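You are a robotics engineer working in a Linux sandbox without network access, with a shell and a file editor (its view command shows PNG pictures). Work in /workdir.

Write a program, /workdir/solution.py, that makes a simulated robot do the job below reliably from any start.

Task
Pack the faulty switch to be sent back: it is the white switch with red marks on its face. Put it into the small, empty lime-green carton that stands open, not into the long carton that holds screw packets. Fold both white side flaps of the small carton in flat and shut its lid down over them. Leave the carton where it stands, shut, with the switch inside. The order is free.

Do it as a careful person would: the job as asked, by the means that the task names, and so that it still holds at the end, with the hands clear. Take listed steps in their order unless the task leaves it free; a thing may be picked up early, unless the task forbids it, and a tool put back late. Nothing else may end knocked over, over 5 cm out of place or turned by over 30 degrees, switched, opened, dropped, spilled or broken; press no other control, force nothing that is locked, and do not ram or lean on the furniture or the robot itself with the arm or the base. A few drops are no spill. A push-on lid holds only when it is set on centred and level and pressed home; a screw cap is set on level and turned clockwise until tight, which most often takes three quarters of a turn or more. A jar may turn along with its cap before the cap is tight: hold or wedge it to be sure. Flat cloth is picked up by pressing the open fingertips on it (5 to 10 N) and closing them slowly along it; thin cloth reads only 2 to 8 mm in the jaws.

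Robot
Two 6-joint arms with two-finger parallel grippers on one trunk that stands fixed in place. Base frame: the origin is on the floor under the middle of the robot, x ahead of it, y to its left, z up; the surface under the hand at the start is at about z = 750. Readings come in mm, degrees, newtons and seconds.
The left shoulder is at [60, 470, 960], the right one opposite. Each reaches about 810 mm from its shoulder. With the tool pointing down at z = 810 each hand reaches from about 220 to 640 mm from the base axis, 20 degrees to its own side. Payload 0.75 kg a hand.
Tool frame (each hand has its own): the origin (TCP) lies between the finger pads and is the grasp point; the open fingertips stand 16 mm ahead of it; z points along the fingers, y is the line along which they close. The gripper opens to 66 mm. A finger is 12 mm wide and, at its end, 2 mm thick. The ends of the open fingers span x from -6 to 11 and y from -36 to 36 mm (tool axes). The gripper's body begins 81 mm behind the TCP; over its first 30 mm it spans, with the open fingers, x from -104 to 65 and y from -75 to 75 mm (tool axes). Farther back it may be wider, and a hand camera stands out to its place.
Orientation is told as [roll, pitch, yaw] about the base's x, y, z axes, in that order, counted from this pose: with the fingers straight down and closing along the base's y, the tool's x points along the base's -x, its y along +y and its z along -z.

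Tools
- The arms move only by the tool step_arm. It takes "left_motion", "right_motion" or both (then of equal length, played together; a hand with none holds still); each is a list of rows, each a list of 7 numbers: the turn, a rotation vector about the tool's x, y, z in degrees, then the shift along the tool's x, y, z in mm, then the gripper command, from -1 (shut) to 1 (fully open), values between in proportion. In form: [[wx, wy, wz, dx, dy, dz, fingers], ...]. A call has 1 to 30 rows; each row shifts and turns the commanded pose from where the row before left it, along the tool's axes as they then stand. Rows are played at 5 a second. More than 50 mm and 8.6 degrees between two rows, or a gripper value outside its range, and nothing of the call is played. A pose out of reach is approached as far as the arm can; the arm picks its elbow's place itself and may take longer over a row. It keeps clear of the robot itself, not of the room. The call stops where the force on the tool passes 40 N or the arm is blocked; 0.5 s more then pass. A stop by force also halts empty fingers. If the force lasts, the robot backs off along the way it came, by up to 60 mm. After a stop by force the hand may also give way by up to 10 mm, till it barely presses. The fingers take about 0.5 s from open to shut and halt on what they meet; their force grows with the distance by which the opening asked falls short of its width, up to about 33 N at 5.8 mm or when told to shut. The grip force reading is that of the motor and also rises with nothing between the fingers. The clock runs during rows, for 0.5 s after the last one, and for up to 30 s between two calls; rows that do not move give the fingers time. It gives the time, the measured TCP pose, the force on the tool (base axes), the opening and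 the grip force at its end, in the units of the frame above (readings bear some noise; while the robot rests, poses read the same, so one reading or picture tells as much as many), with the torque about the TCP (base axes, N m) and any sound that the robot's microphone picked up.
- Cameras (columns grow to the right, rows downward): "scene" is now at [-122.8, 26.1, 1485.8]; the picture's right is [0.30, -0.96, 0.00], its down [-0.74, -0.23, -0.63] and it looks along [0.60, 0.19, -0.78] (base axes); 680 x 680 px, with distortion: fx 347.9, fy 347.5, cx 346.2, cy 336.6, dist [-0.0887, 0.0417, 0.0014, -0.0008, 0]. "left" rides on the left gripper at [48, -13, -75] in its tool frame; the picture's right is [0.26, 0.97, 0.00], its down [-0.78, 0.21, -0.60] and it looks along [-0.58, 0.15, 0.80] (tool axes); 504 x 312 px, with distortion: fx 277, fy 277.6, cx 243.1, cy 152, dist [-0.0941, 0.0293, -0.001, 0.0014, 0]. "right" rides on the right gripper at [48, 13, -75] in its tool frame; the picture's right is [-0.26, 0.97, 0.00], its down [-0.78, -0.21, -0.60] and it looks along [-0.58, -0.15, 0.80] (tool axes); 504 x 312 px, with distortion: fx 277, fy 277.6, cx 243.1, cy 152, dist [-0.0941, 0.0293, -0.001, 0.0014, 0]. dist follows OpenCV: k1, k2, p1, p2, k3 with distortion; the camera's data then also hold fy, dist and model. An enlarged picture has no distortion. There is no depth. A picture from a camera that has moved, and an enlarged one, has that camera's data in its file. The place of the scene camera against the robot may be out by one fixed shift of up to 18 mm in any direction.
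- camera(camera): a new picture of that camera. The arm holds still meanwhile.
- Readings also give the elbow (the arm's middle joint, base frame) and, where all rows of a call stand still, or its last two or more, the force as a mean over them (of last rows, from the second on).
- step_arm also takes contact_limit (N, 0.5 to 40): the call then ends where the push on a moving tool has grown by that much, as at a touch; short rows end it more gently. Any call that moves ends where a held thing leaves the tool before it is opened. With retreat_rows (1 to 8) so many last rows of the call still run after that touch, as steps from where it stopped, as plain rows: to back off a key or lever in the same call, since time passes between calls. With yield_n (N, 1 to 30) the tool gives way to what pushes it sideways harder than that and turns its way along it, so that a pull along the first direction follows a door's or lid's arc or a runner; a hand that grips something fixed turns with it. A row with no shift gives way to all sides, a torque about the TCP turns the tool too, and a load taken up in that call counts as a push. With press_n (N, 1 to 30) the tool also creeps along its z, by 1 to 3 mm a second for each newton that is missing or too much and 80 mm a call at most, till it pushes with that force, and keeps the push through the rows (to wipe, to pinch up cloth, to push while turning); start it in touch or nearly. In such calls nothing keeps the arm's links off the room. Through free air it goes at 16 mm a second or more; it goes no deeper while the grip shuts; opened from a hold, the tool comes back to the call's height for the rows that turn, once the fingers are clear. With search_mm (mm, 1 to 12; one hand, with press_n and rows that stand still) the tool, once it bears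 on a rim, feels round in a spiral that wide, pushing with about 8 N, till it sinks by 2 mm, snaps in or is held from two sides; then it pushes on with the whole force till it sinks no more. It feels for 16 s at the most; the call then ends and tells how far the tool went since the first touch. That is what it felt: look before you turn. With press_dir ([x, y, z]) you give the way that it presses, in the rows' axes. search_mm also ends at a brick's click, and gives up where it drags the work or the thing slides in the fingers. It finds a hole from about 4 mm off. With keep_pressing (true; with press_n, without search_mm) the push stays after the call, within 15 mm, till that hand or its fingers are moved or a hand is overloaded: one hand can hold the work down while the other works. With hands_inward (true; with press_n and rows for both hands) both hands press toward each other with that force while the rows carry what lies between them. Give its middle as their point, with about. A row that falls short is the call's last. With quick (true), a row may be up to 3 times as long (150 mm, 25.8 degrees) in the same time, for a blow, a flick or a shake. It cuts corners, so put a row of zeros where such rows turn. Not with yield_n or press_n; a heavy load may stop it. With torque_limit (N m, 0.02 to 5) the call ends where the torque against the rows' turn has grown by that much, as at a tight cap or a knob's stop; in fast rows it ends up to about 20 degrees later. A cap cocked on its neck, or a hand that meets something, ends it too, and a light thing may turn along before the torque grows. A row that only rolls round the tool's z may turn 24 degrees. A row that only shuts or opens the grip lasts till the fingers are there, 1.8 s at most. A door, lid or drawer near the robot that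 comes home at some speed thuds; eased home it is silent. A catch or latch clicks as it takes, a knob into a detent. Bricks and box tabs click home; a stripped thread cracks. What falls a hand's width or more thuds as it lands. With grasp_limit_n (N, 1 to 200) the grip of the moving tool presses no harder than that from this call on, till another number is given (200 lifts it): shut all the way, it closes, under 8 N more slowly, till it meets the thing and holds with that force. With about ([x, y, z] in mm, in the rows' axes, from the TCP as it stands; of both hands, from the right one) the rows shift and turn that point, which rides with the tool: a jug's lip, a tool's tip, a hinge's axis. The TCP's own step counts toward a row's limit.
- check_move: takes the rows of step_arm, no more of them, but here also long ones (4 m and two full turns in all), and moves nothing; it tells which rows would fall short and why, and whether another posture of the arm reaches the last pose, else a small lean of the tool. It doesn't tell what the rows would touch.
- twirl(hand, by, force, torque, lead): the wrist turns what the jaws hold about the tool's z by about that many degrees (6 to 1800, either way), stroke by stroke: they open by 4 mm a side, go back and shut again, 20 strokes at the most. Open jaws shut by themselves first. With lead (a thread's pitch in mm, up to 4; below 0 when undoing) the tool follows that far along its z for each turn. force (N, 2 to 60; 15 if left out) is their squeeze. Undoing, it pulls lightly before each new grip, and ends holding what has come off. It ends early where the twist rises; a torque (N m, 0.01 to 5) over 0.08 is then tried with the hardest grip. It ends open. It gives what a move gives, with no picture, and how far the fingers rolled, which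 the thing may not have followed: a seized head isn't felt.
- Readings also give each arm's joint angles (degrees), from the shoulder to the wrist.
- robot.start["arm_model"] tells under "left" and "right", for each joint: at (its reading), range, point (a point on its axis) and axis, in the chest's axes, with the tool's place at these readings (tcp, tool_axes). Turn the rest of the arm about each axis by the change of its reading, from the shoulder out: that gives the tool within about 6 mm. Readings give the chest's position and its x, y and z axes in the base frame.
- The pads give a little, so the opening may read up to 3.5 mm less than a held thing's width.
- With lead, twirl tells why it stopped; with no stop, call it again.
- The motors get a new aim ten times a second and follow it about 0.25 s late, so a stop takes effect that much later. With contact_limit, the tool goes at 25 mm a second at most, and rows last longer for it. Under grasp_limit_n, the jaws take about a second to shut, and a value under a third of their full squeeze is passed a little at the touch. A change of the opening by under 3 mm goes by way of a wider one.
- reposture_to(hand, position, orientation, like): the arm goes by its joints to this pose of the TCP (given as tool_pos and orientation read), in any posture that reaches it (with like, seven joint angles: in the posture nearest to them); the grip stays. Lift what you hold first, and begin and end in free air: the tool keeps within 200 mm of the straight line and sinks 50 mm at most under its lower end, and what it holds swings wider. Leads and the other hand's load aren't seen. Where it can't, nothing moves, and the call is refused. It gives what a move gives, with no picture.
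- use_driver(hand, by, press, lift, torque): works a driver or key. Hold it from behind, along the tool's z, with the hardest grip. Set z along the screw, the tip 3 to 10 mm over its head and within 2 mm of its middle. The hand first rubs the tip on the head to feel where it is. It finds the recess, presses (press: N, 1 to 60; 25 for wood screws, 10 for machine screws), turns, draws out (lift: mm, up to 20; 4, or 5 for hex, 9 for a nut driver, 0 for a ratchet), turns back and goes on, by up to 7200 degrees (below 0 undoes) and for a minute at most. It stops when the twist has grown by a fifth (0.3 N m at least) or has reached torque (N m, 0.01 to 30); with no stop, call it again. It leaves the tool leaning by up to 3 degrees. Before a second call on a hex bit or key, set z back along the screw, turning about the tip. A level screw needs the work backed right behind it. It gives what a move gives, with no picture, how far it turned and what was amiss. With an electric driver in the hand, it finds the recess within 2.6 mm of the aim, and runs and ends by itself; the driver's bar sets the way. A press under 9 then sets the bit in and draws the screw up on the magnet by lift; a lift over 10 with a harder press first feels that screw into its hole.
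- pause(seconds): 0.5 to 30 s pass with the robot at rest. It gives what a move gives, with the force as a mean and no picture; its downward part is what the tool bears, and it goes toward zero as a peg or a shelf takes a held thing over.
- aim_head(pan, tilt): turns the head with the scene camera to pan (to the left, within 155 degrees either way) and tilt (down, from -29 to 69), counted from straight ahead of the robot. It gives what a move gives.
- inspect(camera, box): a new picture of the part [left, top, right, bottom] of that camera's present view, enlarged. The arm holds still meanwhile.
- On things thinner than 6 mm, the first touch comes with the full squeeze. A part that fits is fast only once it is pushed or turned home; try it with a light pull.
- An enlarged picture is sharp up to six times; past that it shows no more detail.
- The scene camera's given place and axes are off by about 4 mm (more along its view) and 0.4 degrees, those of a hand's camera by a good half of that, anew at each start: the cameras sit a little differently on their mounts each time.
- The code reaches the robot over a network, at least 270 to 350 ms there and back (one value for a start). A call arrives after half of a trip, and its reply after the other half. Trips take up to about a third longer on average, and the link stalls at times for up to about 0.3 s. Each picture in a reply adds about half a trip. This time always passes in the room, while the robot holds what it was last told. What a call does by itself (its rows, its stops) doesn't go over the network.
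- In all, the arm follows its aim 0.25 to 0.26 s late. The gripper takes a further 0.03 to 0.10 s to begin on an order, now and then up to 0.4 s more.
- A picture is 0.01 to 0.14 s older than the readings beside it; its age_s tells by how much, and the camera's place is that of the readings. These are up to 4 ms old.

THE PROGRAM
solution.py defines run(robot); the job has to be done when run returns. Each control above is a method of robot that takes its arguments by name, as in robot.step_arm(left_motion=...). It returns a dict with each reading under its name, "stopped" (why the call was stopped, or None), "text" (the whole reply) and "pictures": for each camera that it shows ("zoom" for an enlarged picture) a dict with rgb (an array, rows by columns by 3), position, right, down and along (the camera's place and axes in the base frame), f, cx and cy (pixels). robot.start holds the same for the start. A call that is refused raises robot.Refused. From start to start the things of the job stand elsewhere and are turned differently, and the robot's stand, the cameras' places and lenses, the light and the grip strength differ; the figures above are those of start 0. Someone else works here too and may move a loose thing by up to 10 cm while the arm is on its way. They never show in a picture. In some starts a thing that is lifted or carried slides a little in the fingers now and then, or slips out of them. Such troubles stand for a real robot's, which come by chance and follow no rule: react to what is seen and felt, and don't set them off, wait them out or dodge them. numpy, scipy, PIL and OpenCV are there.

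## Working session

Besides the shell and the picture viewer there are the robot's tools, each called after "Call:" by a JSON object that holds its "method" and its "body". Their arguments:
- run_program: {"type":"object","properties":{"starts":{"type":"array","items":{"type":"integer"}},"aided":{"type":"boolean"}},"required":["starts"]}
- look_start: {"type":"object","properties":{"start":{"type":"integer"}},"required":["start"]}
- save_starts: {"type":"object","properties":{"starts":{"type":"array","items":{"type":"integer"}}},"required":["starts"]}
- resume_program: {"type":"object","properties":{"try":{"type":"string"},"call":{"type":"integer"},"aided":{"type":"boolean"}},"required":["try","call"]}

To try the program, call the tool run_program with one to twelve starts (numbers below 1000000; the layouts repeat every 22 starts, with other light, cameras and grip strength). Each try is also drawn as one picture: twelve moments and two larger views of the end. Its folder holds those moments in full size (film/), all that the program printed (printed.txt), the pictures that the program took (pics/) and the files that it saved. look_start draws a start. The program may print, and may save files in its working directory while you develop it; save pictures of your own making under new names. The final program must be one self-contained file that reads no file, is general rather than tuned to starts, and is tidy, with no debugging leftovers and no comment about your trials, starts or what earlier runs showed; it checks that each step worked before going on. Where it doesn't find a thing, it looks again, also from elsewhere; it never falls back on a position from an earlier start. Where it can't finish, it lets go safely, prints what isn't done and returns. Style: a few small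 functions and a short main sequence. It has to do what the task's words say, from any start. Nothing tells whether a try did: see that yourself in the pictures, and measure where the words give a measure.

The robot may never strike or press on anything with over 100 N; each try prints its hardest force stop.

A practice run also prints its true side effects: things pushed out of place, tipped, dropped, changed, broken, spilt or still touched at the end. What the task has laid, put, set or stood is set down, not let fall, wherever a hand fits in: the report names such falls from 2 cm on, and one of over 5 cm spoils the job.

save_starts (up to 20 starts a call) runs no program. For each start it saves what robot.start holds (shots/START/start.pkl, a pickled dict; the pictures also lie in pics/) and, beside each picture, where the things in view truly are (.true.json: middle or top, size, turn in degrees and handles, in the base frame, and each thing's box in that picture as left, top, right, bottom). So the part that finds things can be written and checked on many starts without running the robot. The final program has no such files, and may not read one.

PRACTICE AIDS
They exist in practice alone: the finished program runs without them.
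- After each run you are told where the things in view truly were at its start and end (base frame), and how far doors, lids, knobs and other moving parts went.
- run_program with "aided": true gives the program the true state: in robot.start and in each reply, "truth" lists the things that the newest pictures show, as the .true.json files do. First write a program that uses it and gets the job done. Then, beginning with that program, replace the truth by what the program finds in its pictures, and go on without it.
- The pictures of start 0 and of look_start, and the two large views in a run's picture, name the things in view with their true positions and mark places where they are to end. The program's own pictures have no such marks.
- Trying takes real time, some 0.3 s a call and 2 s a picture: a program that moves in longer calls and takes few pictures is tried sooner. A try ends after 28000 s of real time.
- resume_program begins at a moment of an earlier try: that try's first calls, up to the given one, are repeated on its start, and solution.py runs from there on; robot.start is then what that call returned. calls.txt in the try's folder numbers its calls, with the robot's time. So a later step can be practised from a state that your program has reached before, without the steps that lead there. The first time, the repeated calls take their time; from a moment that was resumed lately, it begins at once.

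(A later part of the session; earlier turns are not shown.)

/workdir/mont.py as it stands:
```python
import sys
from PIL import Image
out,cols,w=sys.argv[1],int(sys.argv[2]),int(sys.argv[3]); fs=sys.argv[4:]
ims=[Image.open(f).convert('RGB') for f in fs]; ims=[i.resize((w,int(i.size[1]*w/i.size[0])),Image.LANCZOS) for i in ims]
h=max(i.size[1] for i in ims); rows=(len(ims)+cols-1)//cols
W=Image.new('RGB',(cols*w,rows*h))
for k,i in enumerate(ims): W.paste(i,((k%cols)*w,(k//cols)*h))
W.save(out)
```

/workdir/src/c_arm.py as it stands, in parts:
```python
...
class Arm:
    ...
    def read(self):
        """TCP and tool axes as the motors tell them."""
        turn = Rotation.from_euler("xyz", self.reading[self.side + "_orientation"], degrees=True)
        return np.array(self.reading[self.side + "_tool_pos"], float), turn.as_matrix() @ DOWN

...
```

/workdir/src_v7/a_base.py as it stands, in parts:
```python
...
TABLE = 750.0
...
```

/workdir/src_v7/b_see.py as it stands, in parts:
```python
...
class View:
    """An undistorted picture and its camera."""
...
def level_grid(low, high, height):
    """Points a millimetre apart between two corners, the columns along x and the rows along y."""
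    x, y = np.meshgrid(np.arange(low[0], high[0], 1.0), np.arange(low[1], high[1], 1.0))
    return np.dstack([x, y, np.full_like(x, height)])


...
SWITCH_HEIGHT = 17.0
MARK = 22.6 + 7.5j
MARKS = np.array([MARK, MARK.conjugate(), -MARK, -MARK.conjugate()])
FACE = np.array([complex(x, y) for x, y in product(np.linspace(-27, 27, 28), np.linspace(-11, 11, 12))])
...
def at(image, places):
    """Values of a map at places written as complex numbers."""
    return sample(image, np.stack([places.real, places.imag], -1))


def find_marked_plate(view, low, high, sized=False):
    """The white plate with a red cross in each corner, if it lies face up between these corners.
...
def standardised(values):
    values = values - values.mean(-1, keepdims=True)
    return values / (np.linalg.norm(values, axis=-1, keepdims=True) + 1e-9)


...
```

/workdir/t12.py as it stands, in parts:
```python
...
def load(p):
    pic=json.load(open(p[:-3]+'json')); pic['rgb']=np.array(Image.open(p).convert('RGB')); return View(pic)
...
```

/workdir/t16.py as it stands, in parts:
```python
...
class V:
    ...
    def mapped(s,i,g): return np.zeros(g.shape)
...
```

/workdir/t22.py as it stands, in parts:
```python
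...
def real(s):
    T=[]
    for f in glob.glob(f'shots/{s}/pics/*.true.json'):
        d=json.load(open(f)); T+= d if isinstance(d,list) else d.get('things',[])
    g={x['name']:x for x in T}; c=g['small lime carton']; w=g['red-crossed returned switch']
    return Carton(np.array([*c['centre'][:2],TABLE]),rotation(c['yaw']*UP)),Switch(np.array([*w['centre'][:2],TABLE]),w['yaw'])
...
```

Call:
{"method": "run_program", "body": {"starts": [118,128,117,113]}}

```text
start 118: the program ran to its end; ended at 373 s after 122 calls; force stops 0; side effects: none; picture: runs/025_start118/film.png
truly, at the start (base frame, mm): red-crossed returned switch middle [399.0, -169.0, 758.0], turned -154.0 degrees; small lime carton middle [368.0, 114.0, 782.0], turned 115.0 degrees; small lime carton left flap middle [413.0, 3.0, 838.0], turned to 130.0 degrees (shut 0.0, open 175.0); small lime carton right flap middle [311.0, 219.0, 838.0], turned to 130.0 degrees (shut 0.0, open 175.0); small lime carton lid middle [272.0, 68.0, 870.0], turned to 130.2 degrees (shut 0.0, open 170.0); piano switch rocker middle [399.0, -169.0, 769.0], turned to 0.0 degrees (shut 0.0, open 10.0); green card scrap middle [510.0, -66.0, 753.0], its own corners [[481.0, -50.0, 753.0], [516.0, -99.0, 753.0], [539.0, -82.0, 752.0], [504.0, -34.0, 754.0]], 100% lying open; clear wrapper middle [534.0, -175.0, 754.0], its own corners [[563.0, -232.0, 752.0], [580.0, -133.0, 752.0], [510.0, -117.0, 755.0], [485.0, -214.0, 752.0]], 98% lying open; clear wrapper middle [598.0, 11.0, 755.0], its own corners [[552.0, -14.0, 752.0], [626.0, -32.0, 764.0], [645.0, 32.0, 752.0], [567.0, 55.0, 754.0]], 95% lying open; clear wrapper middle [554.0, 116.0, 755.0], its own corners [[495.0, 136.0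, 753.0], [565.0, 54.0, 753.0], [614.0, 100.0, 755.0], [546.0, 177.0, 757.0]], 98% lying open; piano switch rocker middle [659.0, -66.0, 771.0], turned to 0.0 degrees (shut 0.0, open 10.0); wrapped piano switch middle [659.0, -66.0, 761.0], turned -35.0 degrees; clear switch sleeve middle [675.0, -77.0, 761.0], its own corners [[614.0, -61.0, 762.0], [712.0, -129.0, 757.0], [736.0, -95.0, 757.0], [639.0, -26.0, 762.0]], 85% lying open; piano switch rocker middle [667.0, -196.0, 771.0], turned to 0.0 degrees (shut 0.0, open 10.0); wrapped piano switch middle [667.0, -196.0, 761.0], turned -110.0 degrees; clear switch sleeve middle [660.0, -215.0, 761.0], its own corners [[660.0, -152.0, 762.0], [620.0, -265.0, 759.0], [658.0, -279.0, 759.0], [700.0, -166.0, 762.0]], 84% lying open
truly, at the end (base frame, mm): red-crossed returned switch middle [314.0, -98.0, 758.0], turned -164.0 degrees; small lime carton middle [368.0, 114.0, 782.0], turned 115.0 degrees; small lime carton left flap middle [413.0, 3.0, 838.0], turned to 130.0 degrees (shut 0.0, open 175.0); small lime carton right flap middle [311.0, 219.0, 838.0], turned to 130.0 degrees (shut 0.0, open 175.0); small lime carton lid middle [272.0, 68.0, 870.0], turned to 130.2 degrees (shut 0.0, open 170.0); blue bottle cap middle [345.0, 453.0, 758.0], turned -90.0 degrees; blanking plate middle [454.0, -576.0, 768.0], turned 180.0 degrees; blanking plate middle [518.0, -565.0, 782.0], turned -97.0 degrees; blanking plate middle [503.0, -573.0, 766.0], turned 37.0 degrees; spare phone middle [314.0, -618.0, 755.0], turned -82.0 degrees; blanking plate middle [505.0, -600.0, 765.0], turned -180.0 degrees; blanking plate middle [542.0, -561.0, 764.0], turned -97.0 degrees; green bottle cap middle [491.0, -638.0,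 762.0], turned -90.0 degrees; blanking plate middle [576.0, -589.0, 774.0], turned 152.0 degrees; fennel sachet middle [504.0, -639.0, 754.0], its own corners [[464.0, -604.0, 754.0], [464.0, -674.0, 754.0], [545.0, -674.0, 754.0], [545.0, -604.0, 754.0]], 100% lying open; earbud case lid middle [399.0, -718.0, 774.0], turned to -0.0 degrees (shut 0.0, open 100.0)
truly, parts that move: small lime carton left flap turns from 0 (shut) to 175 (open) degrees: 130 at the start, 130 to 130 on the way, 130 at the end; small lime carton right flap turns from 0 (shut) to 175 (open) degrees: 130 at the start, 130 to 130 on the way, 130 at the end; small lime carton lid turns from 0 (shut) to 170 (open) degrees: 130.2 at the start, 130.2 to 130.2 on the way, 130.2 at the end; piano switch rocker turns from 0 (shut) to 10 (open) degrees: 0 at the start, 0 to 0 on the way, 0 at the end; piano switch rocker turns from 0 (shut) to 10 (open) degrees: 0 at the start, 0 to 0 on the way, 0 at the end; piano switch rocker turns from 0 (shut) to 10 (open) degrees: 0 at the start, 0 to 0 on the way, 0 at the end; earbud case lid turns from 0 (shut) to 100 (open) degrees: -0 at the start, -0 to -0 on the way, -0 at the end; red tester power switch turns from -7 (shut) to 7 (open) degrees: -7 at the start, -7 to -7 on the way, -7 at the end
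Setback: the switch is no longer where it was
Setback: the switch is no longer where it was
Setback: the switch is no longer where it was
Setback: the switch is no longer where it was
Setback: the switch is no longer where it was
Setback: the switch is no longer where it was
Not done: the switch is not in the carton, and the carton is not shut.

start 128: the program ran to its end; ended at 326 s after 155 calls; force stops 0; side effects: none; picture: runs/025_start128/film.png
truly, at the start (base frame, mm): red-crossed returned switch middle [273.0, -228.0, 758.0], turned 103.0 degrees; small lime carton middle [338.0, 123.0, 782.0], turned 133.0 degrees; small lime carton left flap middle [414.0, 30.0, 838.0], turned to 130.0 degrees (shut 0.0, open 175.0); small lime carton right flap middle [252.0, 207.0, 838.0], turned to 130.0 degrees (shut 0.0, open 175.0); small lime carton lid middle [260.0, 51.0, 870.0], turned to 130.2 degrees (shut 0.0, open 170.0); piano switch rocker middle [273.0, -228.0, 769.0], turned to 0.0 degrees (shut 0.0, open 10.0); blue bottle cap middle [298.0, 310.0, 758.0], turned -90.0 degrees; green card scrap middle [510.0, -16.0, 753.0], its own corners [[481.0, 0.0, 753.0], [516.0, -48.0, 753.0], [539.0, -32.0, 752.0], [504.0, 16.0, 754.0]], 100% lying open; clear wrapper middle [534.0, -125.0, 754.0], its own corners [[563.0, -182.0, 752.0], [580.0, -83.0, 752.0], [510.0, -67.0, 755.0], [485.0, -163.0, 752.0]], 98% lying open; clear wrapper middle [549.0, 264.0, 756.0], its own corners [[491.0, 238.0, 756.0], [597.0, 223.0, 753.0], [607.0, 289.0, 760.0], [502.0, 307.0, 753.0]], 100% lying open; clear wrapper middle [598.0, 61.0, 755.0], its own corners [[552.0, 36.0, 752.0], [626.0, 18.0, 764.0], [645.0, 82.0, 752.0], [567.0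, 105.0, 754.0]], 95% lying open; clear wrapper middle [554.0, 167.0, 755.0], its own corners [[495.0, 186.0, 753.0], [565.0, 104.0, 753.0], [614.0, 150.0, 755.0], [546.0, 228.0, 757.0]], 98% lying open; piano switch rocker middle [659.0, -16.0, 771.0], turned to 0.0 degrees (shut 0.0, open 10.0); piano switch rocker middle [667.0, -146.0, 771.0], turned to 0.0 degrees (shut 0.0, open 10.0); wrapped piano switch middle [659.0, -16.0, 761.0], turned -35.0 degrees; clear switch sleeve middle [660.0, -164.0, 761.0], its own corners [[660.0, -102.0, 762.0], [620.0, -215.0, 759.0], [658.0, -229.0, 759.0], [700.0, -116.0, 762.0]], 84% lying open
truly, at the end (base frame, mm): red-crossed returned switch middle [311.0, 118.0, 760.0], turned 35.0 degrees; small lime carton middle [340.0, 122.0, 782.0], turned 132.0 degrees; small lime carton lid middle [345.0, 127.0, 815.0], turned to -0.0 degrees (shut 0.0, open 170.0); blanking plate middle [454.0, -526.0, 768.0], turned 180.0 degrees; spare phone middle [314.0, -568.0, 755.0], turned -82.0 degrees; blanking plate middle [518.0, -515.0, 782.0], turned -97.0 degrees; blanking plate middle [503.0, -523.0, 766.0], turned 37.0 degrees; blue bottle cap middle [298.0, 310.0, 758.0], turned -90.0 degrees; blanking plate middle [506.0, -550.0, 765.0], turned -180.0 degrees; earbud case lid middle [399.0, -668.0, 774.0], turned to -0.0 degrees (shut 0.0, open 100.0); green bottle cap middle [491.0, -588.0, 762.0], turned -90.0 degrees; earbud case middle [399.0, -666.0, 760.0], turned -42.0 degrees; blanking plate middle [542.0, -511.0, 764.0], turned -96.0 degrees; fennel sachet middle [505.0, -589.0, 754.0], its own corners [[464.0, -554.0, 754.0], [464.0, -624.0, 754.0], [545.0, -624.0, 754.0], [545.0, -554.0, 754.0]], 100% lying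 open; blanking plate middle [576.0, -539.0, 774.0], turned 152.0 degrees; socket insert middle [571.0, -528.0, 760.0], turned 7.0 degrees
truly, parts that move: small lime carton left flap turns from 0 (shut) to 175 (open) degrees: 130 at the start, -0 to 130 on the way, 0 at the end; small lime carton right flap turns from 0 (shut) to 175 (open) degrees: 130 at the start, -0 to 130.2 on the way, 0 at the end; small lime carton lid turns from 0 (shut) to 170 (open) degrees: 130.2 at the start, -0 to 130.8 on the way, -0 at the end; piano switch rocker turns from 0 (shut) to 10 (open) degrees: 0 at the start, 0 to 0 on the way, 0 at the end; piano switch rocker turns from 0 (shut) to 10 (open) degrees: 0 at the start, 0 to 0 on the way, 0 at the end; piano switch rocker turns from 0 (shut) to 10 (open) degrees: 0 at the start, 0 to 0 on the way, 0 at the end; earbud case lid turns from 0 (shut) to 100 (open) degrees: -0 at the start, -0 to -0 on the way, -0 at the end; piano switch rocker turns from 0 (shut) to 10 (open) degrees: 0 at the start, 0 to 0 on the way, 0 at the end
Setback: the left arm was stopped in row 5 (left hand): the held thing left the tool; the commanded pose is now the measured one
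Done: the switch is in the carton, with the flaps folded in and the lid shut.

start 117: the program ran to its end; ended at 235 s after 126 calls; force stops 0; side effects: none; picture: runs/025_start117/film.png
truly, at the start (base frame, mm): red-crossed returned switch middle [401.0, -210.0, 758.0], turned -37.0 degrees; small lime carton middle [331.0, -34.0, 782.0], turned 32.0 degrees; small lime carton left flap middle [225.0, -91.0, 838.0], turned to 130.0 degrees (shut 0.0, open 175.0); small lime carton right flap middle [429.0, 35.0, 838.0], turned to 130.0 degrees (shut 0.0, open 175.0); small lime carton lid middle [275.0, 57.0, 870.0], turned to 130.2 degrees (shut 0.0, open 170.0); blue bottle cap middle [345.0, 177.0, 758.0], turned -90.0 degrees; piano switch rocker middle [401.0, -210.0, 769.0], turned to 0.0 degrees (shut 0.0, open 10.0); green card scrap middle [510.0, 34.0, 753.0], its own corners [[481.0, 50.0, 753.0], [516.0, 2.0, 753.0], [539.0, 18.0, 752.0], [504.0, 66.0, 754.0]], 100% lying open; clear wrapper middle [534.0, -75.0, 754.0], its own corners [[563.0, -132.0, 752.0], [580.0, -33.0, 752.0], [510.0, -17.0, 755.0], [485.0, -113.0, 752.0]], 98% lying open; clear wrapper middle [554.0, 217.0, 755.0], its own corners [[495.0, 236.0, 753.0], [565.0, 154.0, 753.0], [614.0, 200.0, 755.0], [546.0, 278.0, 757.0]], 98% lying open; clear wrapper middle [598.0, 111.0, 755.0], its own corners [[552.0, 86.0, 752.0], [626.0, 68.0, 764.0], [645.0, 132.0, 752.0], [567.0, 155.0, 754.0]], 95% lying open; clear wrapper middle [549.0, 314.0, 756.0], its own corners [[491.0, 288.0, 756.0], [597.0, 273.0, 753.0], [607.0, 339.0, 760.0], [502.0, 357.0, 753.0]], 100% lying open; wrapped screw packet middle [616.0, -226.0, 757.0], its own corners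 [[634.0, -241.0, 757.0], [625.0, -204.0, 756.0], [597.0, -211.0, 757.0], [607.0, -248.0, 757.0]], 100% lying open; clear switch sleeve middle [624.0, -258.0, 761.0], its own corners [[660.0, -309.0, 762.0], [628.0, -194.0, 759.0], [589.0, -204.0, 759.0], [619.0, -320.0, 762.0]], 83% lying open; piano switch rocker middle [629.0, -277.0, 771.0], turned to 0.0 degrees (shut 0.0, open 10.0); piano switch rocker middle [659.0, 34.0, 771.0], turned to 0.0 degrees (shut 0.0, open 10.0)
truly, at the end (base frame, mm): red-crossed returned switch middle [340.0, -32.0, 760.0], turned -59.0 degrees; small lime carton middle [340.0, -30.0, 782.0], turned 32.0 degrees; small lime carton left flap middle [280.0, -59.0, 813.0], turned to -0.0 degrees (shut 0.0, open 175.0); small lime carton right flap middle [393.0, 11.0, 813.0], turned to -0.0 degrees (shut 0.0, open 175.0); small lime carton lid middle [344.0, -36.0, 815.0], turned to 0.0 degrees (shut 0.0, open 170.0); blanking plate middle [454.0, -476.0, 768.0], turned 180.0 degrees; spare phone middle [314.0, -518.0, 755.0], turned -82.0 degrees; earbud case lid middle [399.0, -618.0, 774.0], turned to -0.0 degrees (shut 0.0, open 100.0); blanking plate middle [518.0, -465.0, 782.0], turned -97.0 degrees; blanking plate middle [503.0, -473.0, 766.0], turned 37.0 degrees; green bottle cap middle [491.0, -538.0, 762.0], turned -90.0 degrees; blanking plate middle [506.0, -500.0, 765.0], turned -180.0 degrees; earbud case middle [399.0, -616.0, 760.0], turned -42.0 degrees; fennel sachet middle [505.0, -539.0, 754.0], its own corners [[464.0, -504.0, 754.0], [464.0, -574.0, 754.0], [545.0, -574.0, 754.0], [545.0, -504.0, 754.0]], 100% lying open; blanking plate middle [542.0, -461.0, 764.0], turned -96.0 degrees; blanking plate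 middle [576.0, -489.0, 774.0], turned 152.0 degrees
truly, parts that move: small lime carton left flap turns from 0 (shut) to 175 (open) degrees: 130 at the start, -0 to 130.1 on the way, -0 at the end; small lime carton right flap turns from 0 (shut) to 175 (open) degrees: 130 at the start, -0 to 130.2 on the way, -0 at the end; small lime carton lid turns from 0 (shut) to 170 (open) degrees: 130.2 at the start, 0 to 130.8 on the way, 0 at the end; piano switch rocker turns from 0 (shut) to 10 (open) degrees: 0 at the start, 0 to 0 on the way, 0 at the end; piano switch rocker turns from 0 (shut) to 10 (open) degrees: 0 at the start, 0 to 0 on the way, 0 at the end; piano switch rocker turns from 0 (shut) to 10 (open) degrees: 0 at the start, 0 to 0 on the way, 0 at the end; earbud case lid turns from 0 (shut) to 100 (open) degrees: -0 at the start, -0 to -0 on the way, -0 at the end; piano switch rocker turns from 0 (shut) to 10 (open) degrees: 0 at the start, 0 to 0 on the way, 0 at the end
Done: the switch is in the carton, with the flaps folded in and the lid shut.

start 113: the program ran to its end; ended at 253 s after 139 calls; force stops 0; side effects: none; picture: runs/025_start113/film.png
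truly, at the start (base frame, mm): red-crossed returned switch middle [371.0, -246.0, 758.0], turned -106.0 degrees; small lime carton middle [363.0, 37.0, 782.0], turned 15.0 degrees; small lime carton left flap middle [245.0, 12.0, 838.0], turned to 130.0 degrees (shut 0.0, open 175.0); small lime carton right flap middle [477.0, 75.0, 838.0], turned to 130.0 degrees (shut 0.0, open 175.0); small lime carton lid middle [335.0, 140.0, 870.0], turned to 130.2 degrees (shut 0.0, open 170.0); piano switch rocker middle [371.0, -246.0, 769.0], turned to 0.0 degrees (shut 0.0, open 10.0); clear wrapper middle [584.0, -75.0, 754.0], its own corners [[613.0, -132.0, 752.0], [630.0, -33.0, 752.0], [560.0, -17.0, 755.0], [535.0, -114.0, 752.0]], 98% lying open; blue bottle cap middle [395.0, 301.0, 758.0], turned -90.0 degrees; green card scrap middle [560.0, 34.0, 753.0], its own corners [[531.0, 50.0, 753.0], [566.0, 1.0, 753.0], [589.0, 18.0, 752.0], [554.0, 66.0, 754.0]], 100% lying open; wrapped screw packet middle [666.0, -226.0, 757.0], its own corners [[684.0, -242.0, 757.0], [675.0, -204.0, 756.0], [647.0, -211.0, 757.0], [657.0, -248.0, 757.0]], 100% lying open
truly, at the end (base frame, mm): red-crossed returned switch middle [365.0, 26.0, 760.0], turned 105.0 degrees; small lime carton middle [363.0, 34.0, 782.0], turned 16.0 degrees; small lime carton left flap middle [297.0, 23.0, 813.0], turned to 0.0 degrees (shut 0.0, open 175.0); small lime carton right flap middle [425.0, 58.0, 813.0], turned to 0.0 degrees (shut 0.0, open 175.0); small lime carton lid middle [365.0, 27.0, 815.0], turned to -0.0 degrees (shut 0.0, open 170.0); spare phone middle [364.0, -518.0, 755.0], turned -82.0 degrees; blanking plate middle [504.0, -476.0, 768.0], turned 180.0 degrees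; earbud case lid middle [449.0, -618.0, 774.0], turned to -0.0 degrees (shut 0.0, open 100.0); blue bottle cap middle [395.0, 301.0, 758.0], turned -90.0 degrees; earbud case middle [449.0, -617.0, 760.0], turned -42.0 degrees; blanking plate middle [568.0, -465.0, 782.0], turned -97.0 degrees; green bottle cap middle [541.0, -538.0, 762.0], turned -90.0 degrees; blanking plate middle [553.0, -473.0, 766.0], turned 37.0 degrees; blanking plate middle [555.0, -500.0, 765.0], turned -180.0 degrees; fennel sachet middle [555.0, -539.0, 754.0], its own corners [[514.0, -504.0, 754.0], [514.0, -574.0, 754.0], [595.0, -574.0, 754.0], [595.0, -504.0, 754.0]], 100% lying open; blanking plate middle [592.0, -461.0, 764.0], turned -97.0 degrees
truly, parts that move: small lime carton left flap turns from 0 (shut) to 175 (open) degrees: 130 at the start, -0 to 130.1 on the way, 0 at the end; small lime carton right flap turns from 0 (shut) to 175 (open) degrees: 130 at the start, -0 to 130.2 on the way, 0 at the end; small lime carton lid turns from 0 (shut) to 170 (open) degrees: 130.2 at the start, -0 to 130.9 on the way, -0 at the end; piano switch rocker turns from 0 (shut) to 10 (open) degrees: 0 at the start, 0 to 0 on the way, 0 at the end; earbud case lid turns from 0 (shut) to 100 (open) degrees: -0 at the start, -0 to -0 on the way, -0 at the end; piano switch rocker turns from 0 (shut) to 10 (open) degrees: 0 at the start, 0 to 0 on the way, 0 at the end; piano switch rocker turns from 0 (shut) to 10 (open) degrees: 0 at the start, 0 to 0 on the way, 0 at the end; piano switch rocker turns from 0 (shut) to 10 (open) degrees: -0 at the start, -0 to -0 on the way, -0 at the end
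Done: the switch is in the carton, with the flaps folded in and the lid shut.
```

```bash
cd /workdir; grep "^spot\|^routes\|^trouble\|^grip\|^short\|^blob\|^fallen\|^sight" runs/025_start118/log.txt | sed 's/np.float64//g;s/array//g;s/  */ /g' | cut -c1-170 | head -36; ls runs/025_start118/pics | grep "left.png" | tr '\n' ' '; echo; awk '/^routes.*left/{f=1} f' runs/025_start128/log.txt | grep -v "^fit" | sed 's/np.float64//g;s/array//g;s/  */ /g' | cut -c1-170 | head -36
```

```text
sight right [-9. -6.3 2.9] [-0.4 2. -1.7]
sight right [-10. -5.2 0.9] [-0.4 1.8 -1.7]
sight right [-5.1 -5.2 -7.1] [-0.5 1.1 -1.5]
sight left [-8.9 5.9 5.6] [-0.5 1.5 1.4]
sight left [-8.4 6.2 5.8] [-0.7 1.8 1.5]
sight left [-11.7 4. 3. ] [0.6 1. 1.4]
spot [ 388.9 -169.8 750. ] -154.2
routes ((172.7), 'right', ([ 389., -170., 754., 0., 0., 26.]), ([ 305., -100., 757., -4., 20., 15.]))
spot [ 392.8 -171.7 751. ] -154.4
spot [ 392.8 -171.5 751.6] -154.4
grip r 85.8 pick_up<pack_switch [ 390 -170 751 0 0 26] err Fz 0.4 gap 23.6 
grip r 106.7 set_down<carry [304 -96 760 -4 20 15] err Fz -4.1 gap 38.4 
grip r 111.2 set_down<carry [ 287 -141 844 -5 19 15] err Fz -6.4 gap 66.0 
spot [ 310.2 -101.5 750. ] -164.6
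routes ((107.2), 'left', ([ 303., -105., 754., 21., -2., 15.]), ([ 360., 115., 760., -8., -6., -155.])) ((204.7), 'right', ([313., -98., 754., 16., 17., 15.]), ([ 305., -
fallen 0
blob [315.9 -94.1] 65.77936 30.872427 0.0 1974
spot [315.9 -94.1 750. ] 15.3
fallen 0
blob [ 316.4 -134.6] 111.323845 88.525475 0.008733624454148471 5496
spot None
trouble the switch is no longer where it was
spot [303.6 -98. 750. ] 16.1
spot [306.2 -98.3 750. ] -164.3
routes ((134.3), 'left', ([ 299., -102., 754., 21., -2., 16.]), ([ 360., 115., 760., -8., -6., -155.])) ((239.2), 'right', ([ 298., -101., 754., 19., 5., 16.]), ([ 305., 
spot [304.9 -96.6 753.7] -164.6
fallen 0
blob [ 312.9 -136.3] 113.02158 97.25681 0.0020840569642236887 5758
spot None
trouble the switch is no longer where it was
spot [303.5 -98. 750. ] 16.1
spot [306.3 -98.6 750. ] -164.2
routes ((164.4), 'left', ([ 299., -102., 754., 21., -2., 16.]), ([ 360., 115., 760., -8., -6., -155.])) ((269.2), 'right', ([ 298., -101., 754., 19., 5., 16.]), ([ 305., 
fallen 0
blob [316.1 -94.4] 65.612 30.87735 0.0 1953
spot [316.1 -94.4 750. ] 15.4
000_left.png 019_left.png 022_left.png 024_left.png 077_left.png 079_left.png 091_left.png 093_left.png 106_left.png 109_left.png 121_left.png 133_left.png 145_left.png 147_left.png 
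routes ((91.9), 'left', ([ 278., -131., 754., 10., -12., -0.]), ([ 346., 131., 755., -8., -6., -137.])) ((173.0), 'right', ([ 277., -128., 754., 0., 4., -0.]), ([ 278., -
play l 151.3 travel<line_up [ 242 -107 858 11 -11 -1] err [-0.1 0.4 -2.7] Fz 0.6 gap 46.0 
play l 152.4 travel<line_up [ 247 -113 831 10 -12 -1] err [ 0.8 0.3 -1.4] Fz 0.6 gap 46.0 
spot [ 283.5 -128.8 753.6] 179.2
play l 154.2 line_up<pick_up [ 271 -121 799 10 -12 -1] err [ 1.1 0.4 -1.1] Fz 2.3 gap 46.0 
spot [ 282.4 -129.3 754. ] -0.9
play l 156.3 pick_up<pack_switch [ 281 -127 772 10 -12 -1] err [-0.6 1.2 -0.5] Fz 2.0 gap 46.0 
play l 157.5 press<pick_up [ 286 -133 767 11 -13 -1] err [ 2.1 -2. 1.9] Fz 4.2 gap 46.0 
play l 158.6 press<pick_up [ 285 -134 765 11 -14 -1] err [ 1.2 -2.5 2.4] Fz 3.7 gap 46.0 
play l 159.7 press<pick_up [ 284 -131 761 10 -13 -1] err [-0.2 0.5 1. ] Fz 3.1 gap 46.0 
play l 160.8 press<pick_up [ 284 -133 762 10 -13 -1] err [ 0.3 -1.3 3.8] Fz 4.7 gap 46.0 
play l 161.8 press<pick_up [ 285 -135 762 11 -14 -1] err [ 0.8 -3.5 6.3] Fz 7.6 gap 46.2 
play l 163.0 press<pick_up [ 285 -135 762 11 -14 -1] err [ 0.7 -3.5 8.8] Fz 12.1 gap 46.5 
play l 164.2 press<pick_up [ 285 -135 763 10 -14 -1] err [ 0.1 -0.3 -0.3] Fz 0.9 gap 46.0 
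grip l 166.0 pick_up<pack_switch [ 285 -136 765 11 -14 -1] err Fz 0.0 gap 25.5 
play l 169.2 rise<travel [246 -84 953 10 -12 0] err [ -0.8 0.8 -17. ] Fz -7.9 gap 25.2 
play l 174.4 travel<carry [ 376 153 974 -7 -7 -137] err [ 1.1 -2.5 3.6] Fz 0.7 gap 25.2 
play l 177.4 play<travel [ 370 147 915 -8 -7 -138] err Fz -7.8 gap 0.0 stopped in row 5 (left hand): the held thing left the tool; the commanded pose is now the measured 
trouble the left arm was stopped in row 5 (left hand): the held thing left the tool; the commanded pose is now the measured one
play l 179.0 rise<travel [ 377 155 981 -7 -8 -137] err [-0.4 0.6 11.3] Fz -9.2 gap 0.0 
play l 184.1 travel<park [ 348 471 1067 1 -1 0] err [-2.1 1.1 7. ] Fz 0.8 gap 0.0 
fallen 0
spot None
fallen 83
spot [337.8 140.9 750. ] 0
play r 195.4 travel<fold [464 -6 898 -4 13 -48] err [-2.1 3.1 2. ] Fz 1.1 gap 0.0 
play r 196.7 travel<fold [464 -6 896 -4 13 -47] err [-1.5 2.7 -0.7] Fz 3.9 gap 0.0 
play r 198.1 travel<fold [462 -9 896 -5 13 -47] err [-4.3 -0.1 -1. ] Fz -4.4 gap 0.0 
play r 199.3 travel<fold [464 -9 896 -5 13 -47] err [-1.6 0.3 -0.2] Fz 0.9 gap 0.0 
play r 202.6 fold<persist [463 9 837 -4 12 -47] err [3.8 3.8 5.2] Fz 0.7 gap 0.0 
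play r 204.7 fold<persist [442 20 840 -6 12 -47] err [-1.2 -2.1 -9. ] Fz -6.2 gap 0.0 
play r 206.6 fold<persist [429 39 858 -4 14 -47] err [ 1.6 -0. -7.5] Fz -1.5 gap 0.0 
play r 208.4 fold<persist [409 59 865 -2 14 -47] err [2. 1.9 2.6] Fz 3.2 gap 0.0 
play r 210.3 fold<persist [395 74 853 1 13 -47] err [1.9 1.7 1.6] Fz 3.1 gap 0.0 
play r 212.2 fold<persist [384 85 840 3 12 -47] err [0.9 1.1 4.6] Fz 3.8 gap 0.0 
play r 213.9 fold<persist [382 90 830 5 11 -47] err [1.4 2.6 7.3] Fz 2.4 gap 0.0 
```

```bash
cd /workdir && P=runs/025_start118/pics; Q=runs/025_start128/pics; ls $Q | grep png | tr '\n' ' '; python3 mont.py /tmp/m.png 3 440 $P/077_left.png $P/079_left.png $P/091_left.png $P/093_left.png $P/121_left.png $P/147_left.png
```

```text
000_left.png 000_right.png 000_scene.png 005_scene.png 006_zoom.png 009_right.png 011_right.png 014_right.png 017_zoom.png 019_left.png 022_left.png 024_left.png 027_zoom.png 028_zoom.png 032_right.png 034_right.png 049_zoom.png 067_right.png 071_zoom.png 075_left.png 077_left.png 091_zoom.png 096_zoom.png 097_zoom.png 098_zoom.png 099_zoom.png 105_zoom.png 127_zoom.png 128_zoom.png 132_zoom.png 152_zoom.png 153_zoom.png 158_zoom.png 160_scene.png 183_zoom.png 
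```

View /tmp/m.png

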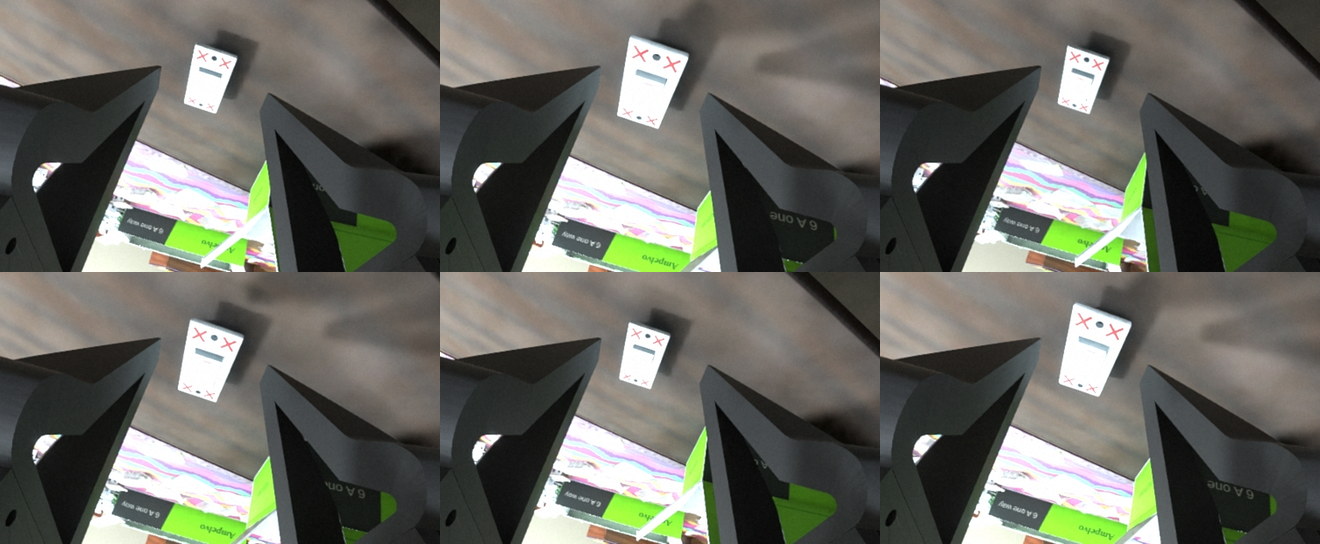

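```bash
cd /workdir && cat > t26.py <<'EOF'
import sys,glob,json
args=sys.argv[1:]; sys.argv[1:]=['[]']
from t16 import *
from PIL import Image
np.set_printoptions(precision=3)
def view(p):
    j=json.load(open(p[:-4]+'.json')); j['rgb']=np.array(Image.open(p).convert('RGB')); return View(j)
ims=[]
for n in ('077','079','091','093'):
    v=view(f'runs/025_start118/pics/{n}_left.png'); c=np.array([314,-100,750])
    rgb = v.mapped(v.rgb, level_grid(c-50, c+50, TABLE + SWITCH_HEIGHT)) / np.percentile(v.pale, 99.8)
    raw=rgb
    rgb = cv2.GaussianBlur(rgb, (0, 0), 1.8)
    red, pale = rgb[..., 0] - rgb[..., 1:].max(2), rgb.min(2)
    pk=(red == cv2.dilate(red, np.ones((9, 9))))&(pale>0.2)&(red - cv2.blur(red, (15, 15)) > 0.008)
    print(n,[(int(x),int(y),round(float((red - cv2.blur(red, (15, 15)))[y,x]),3),round(float(red[y,x]),3)) for y,x in np.argwhere(pk)], find_marked_plate(v,c-90,c+90))
    ims.append(np.vstack([np.clip(raw*255,0,255),np.dstack([np.clip(128+red*800,0,255)]*3)]))
Image.fromarray(np.hstack(ims).astype(np.uint8)).resize((1200,600),0).save('/tmp/m.png')
EOF
python3 t26.py
```

```text
077 [(30, 0, 0.01, 0.047), (60, 0, 0.013, 0.03), (7, 12, 0.008, 0.027), (68, 19, 0.015, 0.043), (99, 22, 0.016, 0.047), (30, 32, 0.09, 0.103), (48, 37, 0.01, 0.0), (74, 43, 0.035, 0.039), (26, 47, 0.098, 0.107), (70, 58, 0.038, 0.043), (99, 69, 0.01, 0.032)] None
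079 [(29, 0, 0.012, 0.052), (62, 0, 0.013, 0.036), (99, 27, 0.027, 0.053), (68, 28, 0.021, 0.04), (29, 34, 0.119, 0.132), (73, 44, 0.046, 0.053), (46, 45, 0.018, 0.001), (99, 46, 0.01, 0.043), (25, 48, 0.126, 0.139), (69, 59, 0.052, 0.06), (31, 67, 0.013, 0.024), (99, 70, 0.009, 0.04), (26, 91, 0.008, 0.02), (99, 99, 0.011, 0.024)] None
091 [(29, 0, 0.01, 0.044), (61, 0, 0.013, 0.03), (6, 11, 0.008, 0.026), (70, 25, 0.014, 0.038), (99, 25, 0.018, 0.042), (30, 32, 0.109, 0.126), (46, 43, 0.021, 0.004), (74, 43, 0.056, 0.062), (26, 47, 0.132, 0.148), (70, 58, 0.069, 0.079), (99, 83, 0.008, 0.021), (35, 85, 0.012, 0.025)] Switch(foot=array([ 313.721, -105.152,  750.   ]), yaw=np.float64(-165.89533152609545))
093 [(29, 0, 0.012, 0.05), (57, 0, 0.012, 0.027), (99, 25, 0.024, 0.052), (68, 26, 0.018, 0.039), (30, 33, 0.11, 0.124), (74, 44, 0.05, 0.057), (46, 45, 0.021, 0.003), (99, 46, 0.009, 0.04), (26, 48, 0.123, 0.137), (70, 59, 0.058, 0.068), (34, 70, 0.017, 0.025), (99, 70, 0.008, 0.037)] None
```

View /tmp/m.png

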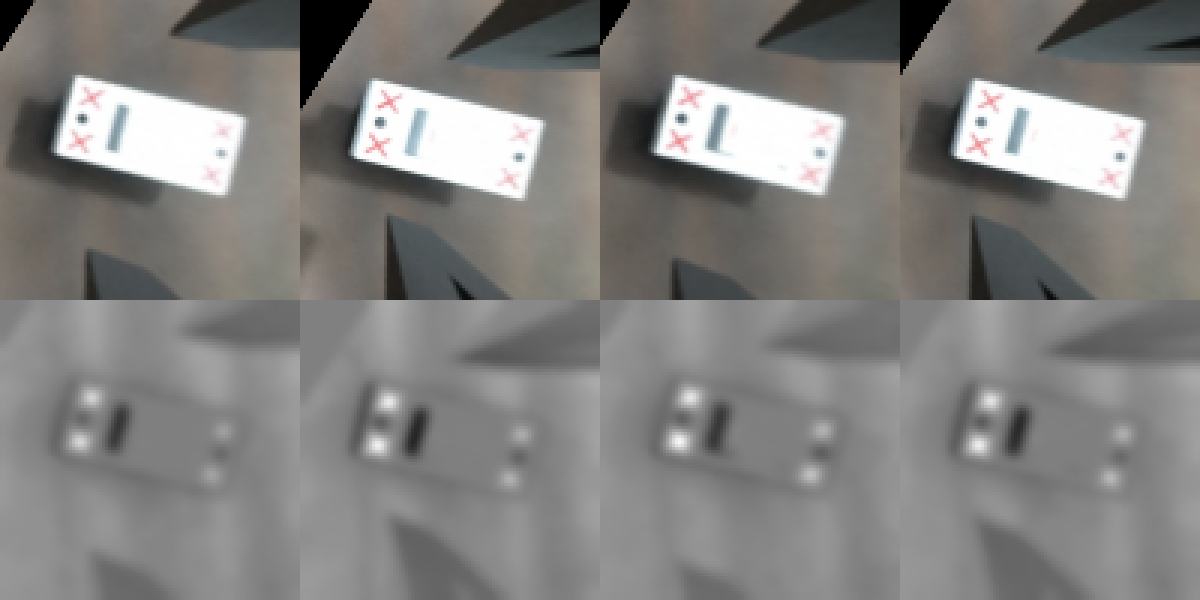

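```bash
cd /workdir && cat > t27.py <<'EOF'
import sys,glob,json,re
sys.argv[1:]=['[]']
from t22 import *
from PIL import Image
cv2.setNumThreads(1)
def view(p):
    j=json.load(open(p[:-4]+'.json')); j['rgb']=np.array(Image.open(p).convert('RGB')); return View(j)
SW={s:real(s)[1].foot for s in range(22)}
def cands(view,low,high):
    rgb = view.mapped(view.rgb, level_grid(low, high, TABLE + SWITCH_HEIGHT)) / np.percentile(view.pale, 99.8)
    rgb = cv2.GaussianBlur(rgb, (0, 0), 1.8)
    red, pale = rgb[..., 0] - rgb[..., 1:].max(2), rgb.min(2)
    peaks = (red == cv2.dilate(red, np.ones((9, 9)))) & (red - cv2.blur(red, (15, 15)) > 0.012) & (pale > 0.2)
    spots = np.argwhere(peaks) @ [1j, 1]; prom=(red - cv2.blur(red, (15, 15)))[peaks]
    first, second = np.nonzero(np.triu(abs(abs(spots[:, None] - spots) / abs(2 * MARK) - 1) < 0.13))
    if not len(first): return None
    middles = np.tile((spots[first] + spots[second]) / 2, 2); pr=np.tile(np.minimum(prom[first],prom[second]),2)
    turns = np.concatenate([(spots[first] - spots[second]) / (2 * mark) for mark in MARKS[:2]])
    faces = middles[:, None] + turns[:, None] * FACE
    ok=np.percentile(at(pale, faces), 25, axis=1) >= 0.3
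    if not ok.any(): return None
    R_=at(red,faces[ok]); pattern = np.exp(-0.5 * (abs(FACE[:, None] - MARKS) / 3) ** 2).sum(1)
    C=np.maximum(R_-np.median(R_,1)[:,None],0)
    keep=(standardised(C)@standardised(pattern)>0.45)|(standardised(R_)@standardised(pattern)>0.45)
    return (middles[ok]+low[0]+1j*low[1])[keep],R_[keep].astype(np.float32),pr[ok][keep]
def one(d):
    s=int(d.split('start')[1]); known=[SW[s%22][0]+1j*SW[s%22][1]]
    for l in open(d+'/log.txt'):
        m=re.match(r'spot \[\s*([-\d.]+)\s+([-\d.]+)',l)
        if m: known.append(float(m[1])+1j*float(m[2]))
    out=[]
    for p in sorted(glob.glob(d+'/pics/*.png')):
        if p.endswith('scene.png') or '/000_' in p: continue
        v=view(p); r=v.axes[:,2]; c=v.position+r*(767-v.position[2])/r[2]
        c=np.clip(c,(385,-450,0),(385,450,1000))
        x=cands(v,c-215,c+215)
        if x and len(x[0]): out.append((p,abs(x[0][:,None]-np.array(known)).min(1)<40,*x))
    return out
D=[d for d in sorted(glob.glob('runs/01[5-9]_*')+glob.glob('runs/02*_*')) if os.path.exists(d+'/log.txt')]
with Pool() as P: pickle.dump(sum(P.map(one,D,1),[]),open('/tmp/marks.pkl','wb'))
print(len(D))
EOF
time timeout 570 python3 t27.py
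```

```text
55
real	0m42.554s
user	1m19.749s
sys	0m2.581s
```

```bash
cd /workdir && cat > t28.py <<'EOF'
import sys
sys.argv[1:]=['[]']
from t16 import *
np.set_printoptions(precision=2)
D=pickle.load(open('/tmp/marks.pkl','rb'))
pat = np.exp(-0.5 * (abs(FACE[:, None] - MARKS) / 3) ** 2).sum(1); sp=standardised(pat)
clip=lambda R,q=50:np.maximum(R-np.percentile(R,q,axis=1)[:,None],0)
def halves(C):
    n=len(FACE)//2
    return np.minimum(*[standardised(C[:,h])@standardised(pat[h]) for h in (slice(0,n),slice(n,None))])
V_={'old':lambda R:standardised(R)@sp,'clip':lambda R:standardised(clip(R))@sp,'clip25':lambda R:standardised(clip(R,25))@sp,
    'sqrt':lambda R:standardised(clip(R)**.5)@sp,'pow.7':lambda R:standardised(clip(R)**.7)@sp,'halves':lambda R:halves(clip(R))}
T={k:[] for k in V_};F={k:[] for k in V_};names=[]
for p,true,mid,R,pr in D:
    S={k:f(R)*(pr>0.02) for k,f in V_.items()}
    if true.any() and max((S[k]*true).max() for k in ('old','clip'))>0.62:
        names.append(p[5:])
        for k in S: T[k].append((S[k]*true).max())
    for k in S: F[k].append(((S[k]*~true).max(),p[5:],np.round(mid[(S[k]*~true).argmax()])))
print(len(names))
for k in V_:
    t=np.array(T[k]); print(k,'true lowest',np.sort(t)[:16],'median',np.median(t).round(2)); print('   false',np.array([f[0] for f in sorted(F[k],key=lambda f:-f[0])[:8]]))
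k='clip'
for i in np.argsort(T[k])[:14]: print(names[i],[round(float(T[q][i]),2) for q in V_])
print(sorted(F[k],key=lambda f:-f[0])[:5])
EOF
python3 t28.py | sed 's/np.float64//g;s/np.complex128//g'
```

```text
585
old true lowest [0.62 0.67 0.68 0.68 0.69 0.69 0.7  0.7  0.7  0.7  0.7  0.7  0.7  0.7  0.71 0.71] median 0.97
   false [0.97 0.97 0.97 0.96 0.96 0.96 0.95 0.95]
clip true lowest [0.63 0.65 0.65 0.66 0.66 0.66 0.66 0.66 0.66 0.67 0.67 0.67 0.67 0.67 0.67 0.67] median 0.97
   false [0.97 0.97 0.97 0.96 0.96 0.96 0.95 0.95]
clip25 true lowest [0.62 0.67 0.67 0.68 0.69 0.7  0.7  0.7  0.7  0.7  0.7  0.7  0.71 0.71 0.71 0.71] median 0.97
   false [0.97 0.97 0.97 0.96 0.96 0.96 0.95 0.95]
sqrt true lowest [0.59 0.64 0.65 0.65 0.65 0.65 0.67 0.67 0.67 0.67 0.68 0.69 0.69 0.69 0.69 0.69] median 0.92
   false [0.93 0.93 0.93 0.93 0.92 0.92 0.92 0.92]
pow.7 true lowest [0.61 0.67 0.67 0.67 0.67 0.68 0.68 0.68 0.68 0.68 0.68 0.68 0.68 0.69 0.69 0.69] median 0.95
   false [0.96 0.96 0.96 0.95 0.95 0.95 0.95 0.95]
halves true lowest [0.55 0.58 0.63 0.64 0.64 0.64 0.64 0.64 0.64 0.64 0.64 0.64 0.65 0.65 0.65 0.65] median 0.96
   false [0.97 0.97 0.96 0.96 0.96 0.96 0.96 0.96]
022_start92/pics/121_left.png [0.62, 0.63, 0.62, 0.59, 0.61, 0.63]
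018_start81/pics/006_zoom.png [0.67, 0.65, 0.67, 0.68, 0.67, 0.55]
025_start113/pics/141_zoom.png [0.7, 0.65, 0.7, 0.67, 0.67, 0.65]
023_start100/pics/104_zoom.png [0.71, 0.66, 0.71, 0.69, 0.68, 0.66]
018_start81/pics/016_zoom.png [0.68, 0.66, 0.67, 0.69, 0.68, 0.58]
025_start113/pics/142_zoom.png [0.71, 0.66, 0.71, 0.69, 0.68, 0.66]
023_start100/pics/105_zoom.png [0.71, 0.66, 0.71, 0.69, 0.68, 0.66]
025_start113/pics/144_zoom.png [0.71, 0.66, 0.71, 0.69, 0.68, 0.66]
023_start100/pics/131_zoom.png [0.71, 0.66, 0.7, 0.67, 0.67, 0.66]
025_start113/pics/112_zoom.png [0.71, 0.67, 0.71, 0.71, 0.69, 0.65]
023_start100/pics/109_zoom.png [0.71, 0.67, 0.71, 0.7, 0.68, 0.66]
025_start113/pics/119_zoom.png [0.71, 0.67, 0.72, 0.71, 0.69, 0.65]
025_start117/pics/106_zoom.png [0.69, 0.67, 0.68, 0.73, 0.71, 0.65]
023_start100/pics/136_zoom.png [0.71, 0.67, 0.7, 0.67, 0.67, 0.66]
[((0.9738912344814763), '019_start0/pics/056_zoom.png', (388+168j)), ((0.972070190572716), '019_start0/pics/049_zoom.png', (388+168j)), ((0.9691767187018838), '019_start0/pics/055_zoom.png', (388+168j)), ((0.9585784542655965), '019_start8/pics/085_zoom.png', (313+48j)), ((0.9580323856221106), '019_start8/pics/087_zoom.png', (313+48j))]
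```

```bash
cd /workdir && python3 - <<'EOF'
s=open('t28.py').read()
s=s.replace("for p,true,mid,R,pr in D:\n","for p,true,mid,R,pr in D:\n    if p[5:8] in('019','020','021'): continue\n")
s=s[:s.index("k='clip'")]+'''
for i in np.argsort(T['old']):
    r=[round(float(T[q][i]),2) for q in V_]
    if max(r)>0.78 and r[0]<0.885: print(names[i],r)
for k in ('clip','pow.7','halves'): print(k,[(round(float(a),2),b,c) for a,b,c in sorted(F[k],key=lambda f:-f[0])[:4]])
'''
open('t28.py','w').write(s)
EOF
python3 t28.py | sed 's/np.float64//g;s/np.complex128//g;s/pics.//g;s/.png//g' | grep -v "true lowest"
```

```text
500
   false [0.76 0.76 0.76 0.76 0.76 0.76 0.76 0.76]
   false [0.8 0.8 0.8 0.8 0.8 0.8 0.8 0.8]
   false [0.77 0.76 0.76 0.76 0.76 0.76 0.76 0.76]
   false [0.76 0.75 0.75 0.75 0.75 0.75 0.75 0.75]
   false [0.78 0.78 0.77 0.77 0.77 0.77 0.77 0.77]
   false [0.8  0.79 0.79 0.79 0.79 0.79 0.79 0.79]
025_start118/109_left [0.69, 0.84, 0.85, 0.91, 0.89, 0.94]
025_start117/025_left [0.7, 0.86, 0.79, 0.81, 0.84, 0.82]
025_start118/145_left [0.7, 0.85, 0.86, 0.92, 0.9, 0.93]
025_start118/121_left [0.7, 0.87, 0.88, 0.93, 0.92, 0.95]
025_start118/147_left [0.71, 0.86, 0.86, 0.93, 0.91, 0.94]
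025_start118/077_left [0.71, 0.86, 0.86, 0.93, 0.91, 0.95]
025_start118/133_left [0.72, 0.86, 0.86, 0.92, 0.91, 0.94]
025_start118/106_left [0.72, 0.85, 0.86, 0.92, 0.9, 0.94]
025_start118/079_left [0.73, 0.87, 0.87, 0.93, 0.92, 0.95]
025_start118/093_left [0.75, 0.89, 0.89, 0.94, 0.93, 0.95]
022_start95/014_left [0.75, 0.83, 0.79, 0.81, 0.83, 0.9]
018_start71/091_left [0.75, 0.82, 0.77, 0.74, 0.78, 0.75]
022_start92/119_zoom [0.77, 0.78, 0.78, 0.8, 0.8, 0.64]
022_start92/125_zoom [0.77, 0.78, 0.79, 0.8, 0.8, 0.64]
022_start92/118_zoom [0.77, 0.78, 0.79, 0.8, 0.8, 0.64]
022_start94/009_right [0.78, 0.79, 0.78, 0.74, 0.74, 0.65]
024_start106/084_left [0.78, 0.77, 0.78, 0.8, 0.8, 0.71]
022_start92/088_zoom [0.78, 0.79, 0.8, 0.77, 0.79, 0.65]
025_start117/029_zoom [0.79, 0.78, 0.79, 0.79, 0.8, 0.79]
022_start92/089_zoom [0.79, 0.8, 0.81, 0.79, 0.8, 0.66]
018_start76/114_zoom [0.79, 0.79, 0.8, 0.76, 0.78, 0.64]
025_start118/091_left [0.79, 0.9, 0.9, 0.94, 0.94, 0.94]
022_start95/017_zoom [0.79, 0.78, 0.8, 0.8, 0.81, 0.77]
022_start95/012_zoom [0.79, 0.78, 0.8, 0.8, 0.81, 0.77]
022_start95/006_zoom [0.8, 0.79, 0.8, 0.8, 0.81, 0.77]
025_start117/028_zoom [0.8, 0.79, 0.8, 0.79, 0.81, 0.8]
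023_start98/132_zoom [0.8, 0.79, 0.8, 0.77, 0.79, 0.65]
023_start98/139_zoom [0.8, 0.79, 0.81, 0.78, 0.8, 0.66]
023_start98/133_zoom [0.8, 0.79, 0.81, 0.77, 0.79, 0.66]
025_start117/006_zoom [0.8, 0.8, 0.8, 0.79, 0.81, 0.8]
018_start76/115_zoom [0.8, 0.8, 0.81, 0.78, 0.8, 0.64]
025_start117/017_zoom [0.8, 0.8, 0.8, 0.8, 0.81, 0.81]
018_start76/088_zoom [0.8, 0.8, 0.81, 0.78, 0.8, 0.67]
023_start98/108_zoom [0.8, 0.79, 0.81, 0.76, 0.79, 0.66]
018_start76/089_zoom [0.8, 0.8, 0.81, 0.78, 0.8, 0.67]
023_start98/109_zoom [0.8, 0.79, 0.81, 0.77, 0.79, 0.66]
022_start95/018_zoom [0.81, 0.8, 0.81, 0.8, 0.82, 0.78]
023_start98/112_zoom [0.81, 0.8, 0.82, 0.8, 0.8, 0.66]
024_start103/024_left [0.81, 0.84, 0.82, 0.82, 0.84, 0.79]
018_start76/016_zoom [0.81, 0.8, 0.81, 0.81, 0.82, 0.69]
022_start93/024_right [0.81, 0.8, 0.81, 0.86, 0.85, 0.93]
022_start92/097_zoom [0.82, 0.81, 0.83, 0.8, 0.81, 0.66]
022_start95/122_zoom [0.83, 0.83, 0.84, 0.85, 0.85, 0.79]
022_start95/121_zoom [0.84, 0.83, 0.84, 0.86, 0.86, 0.79]
017_start45/127_left [0.84, 0.86, 0.86, 0.85, 0.86, 0.73]
018_start81/009_right [0.84, 0.84, 0.85, 0.85, 0.86, 0.73]
022_start95/095_zoom [0.84, 0.84, 0.85, 0.86, 0.86, 0.8]
022_start95/100_zoom [0.84, 0.84, 0.85, 0.86, 0.86, 0.8]
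022_start95/094_zoom [0.85, 0.84, 0.85, 0.86, 0.86, 0.8]
017_start45/132_left [0.86, 0.88, 0.88, 0.86, 0.88, 0.78]
025_start117/022_left [0.86, 0.9, 0.87, 0.85, 0.88, 0.86]
024_start106/082_left [0.86, 0.86, 0.86, 0.85, 0.87, 0.87]
018_start81/013_left [0.86, 0.92, 0.88, 0.84, 0.88, 0.9]
017_start34/119_left [0.87, 0.94, 0.9, 0.89, 0.93, 0.93]
clip [(0.8, '025_start128/132_zoom', (540+108j)), (0.8, '022_start93/012_zoom', (496+45j)), (0.8, '022_start88/011_zoom', (522+98j)), (0.8, '023_start102/167_zoom', (514+98j))]
pow.7 [(0.78, '025_start128/132_zoom', (540+108j)), (0.78, '022_start88/011_zoom', (522+98j)), (0.77, '022_start93/012_zoom', (496+45j)), (0.77, '022_start88/102_zoom', (522+98j))]
halves [(0.8, '018_start71/060_zoom', (474+52j)), (0.79, '025_start128/132_zoom', (540+108j)), (0.79, '024_start108/006_zoom', (574+145j)), (0.79, '024_start103/076_zoom', (520+108j))]
```

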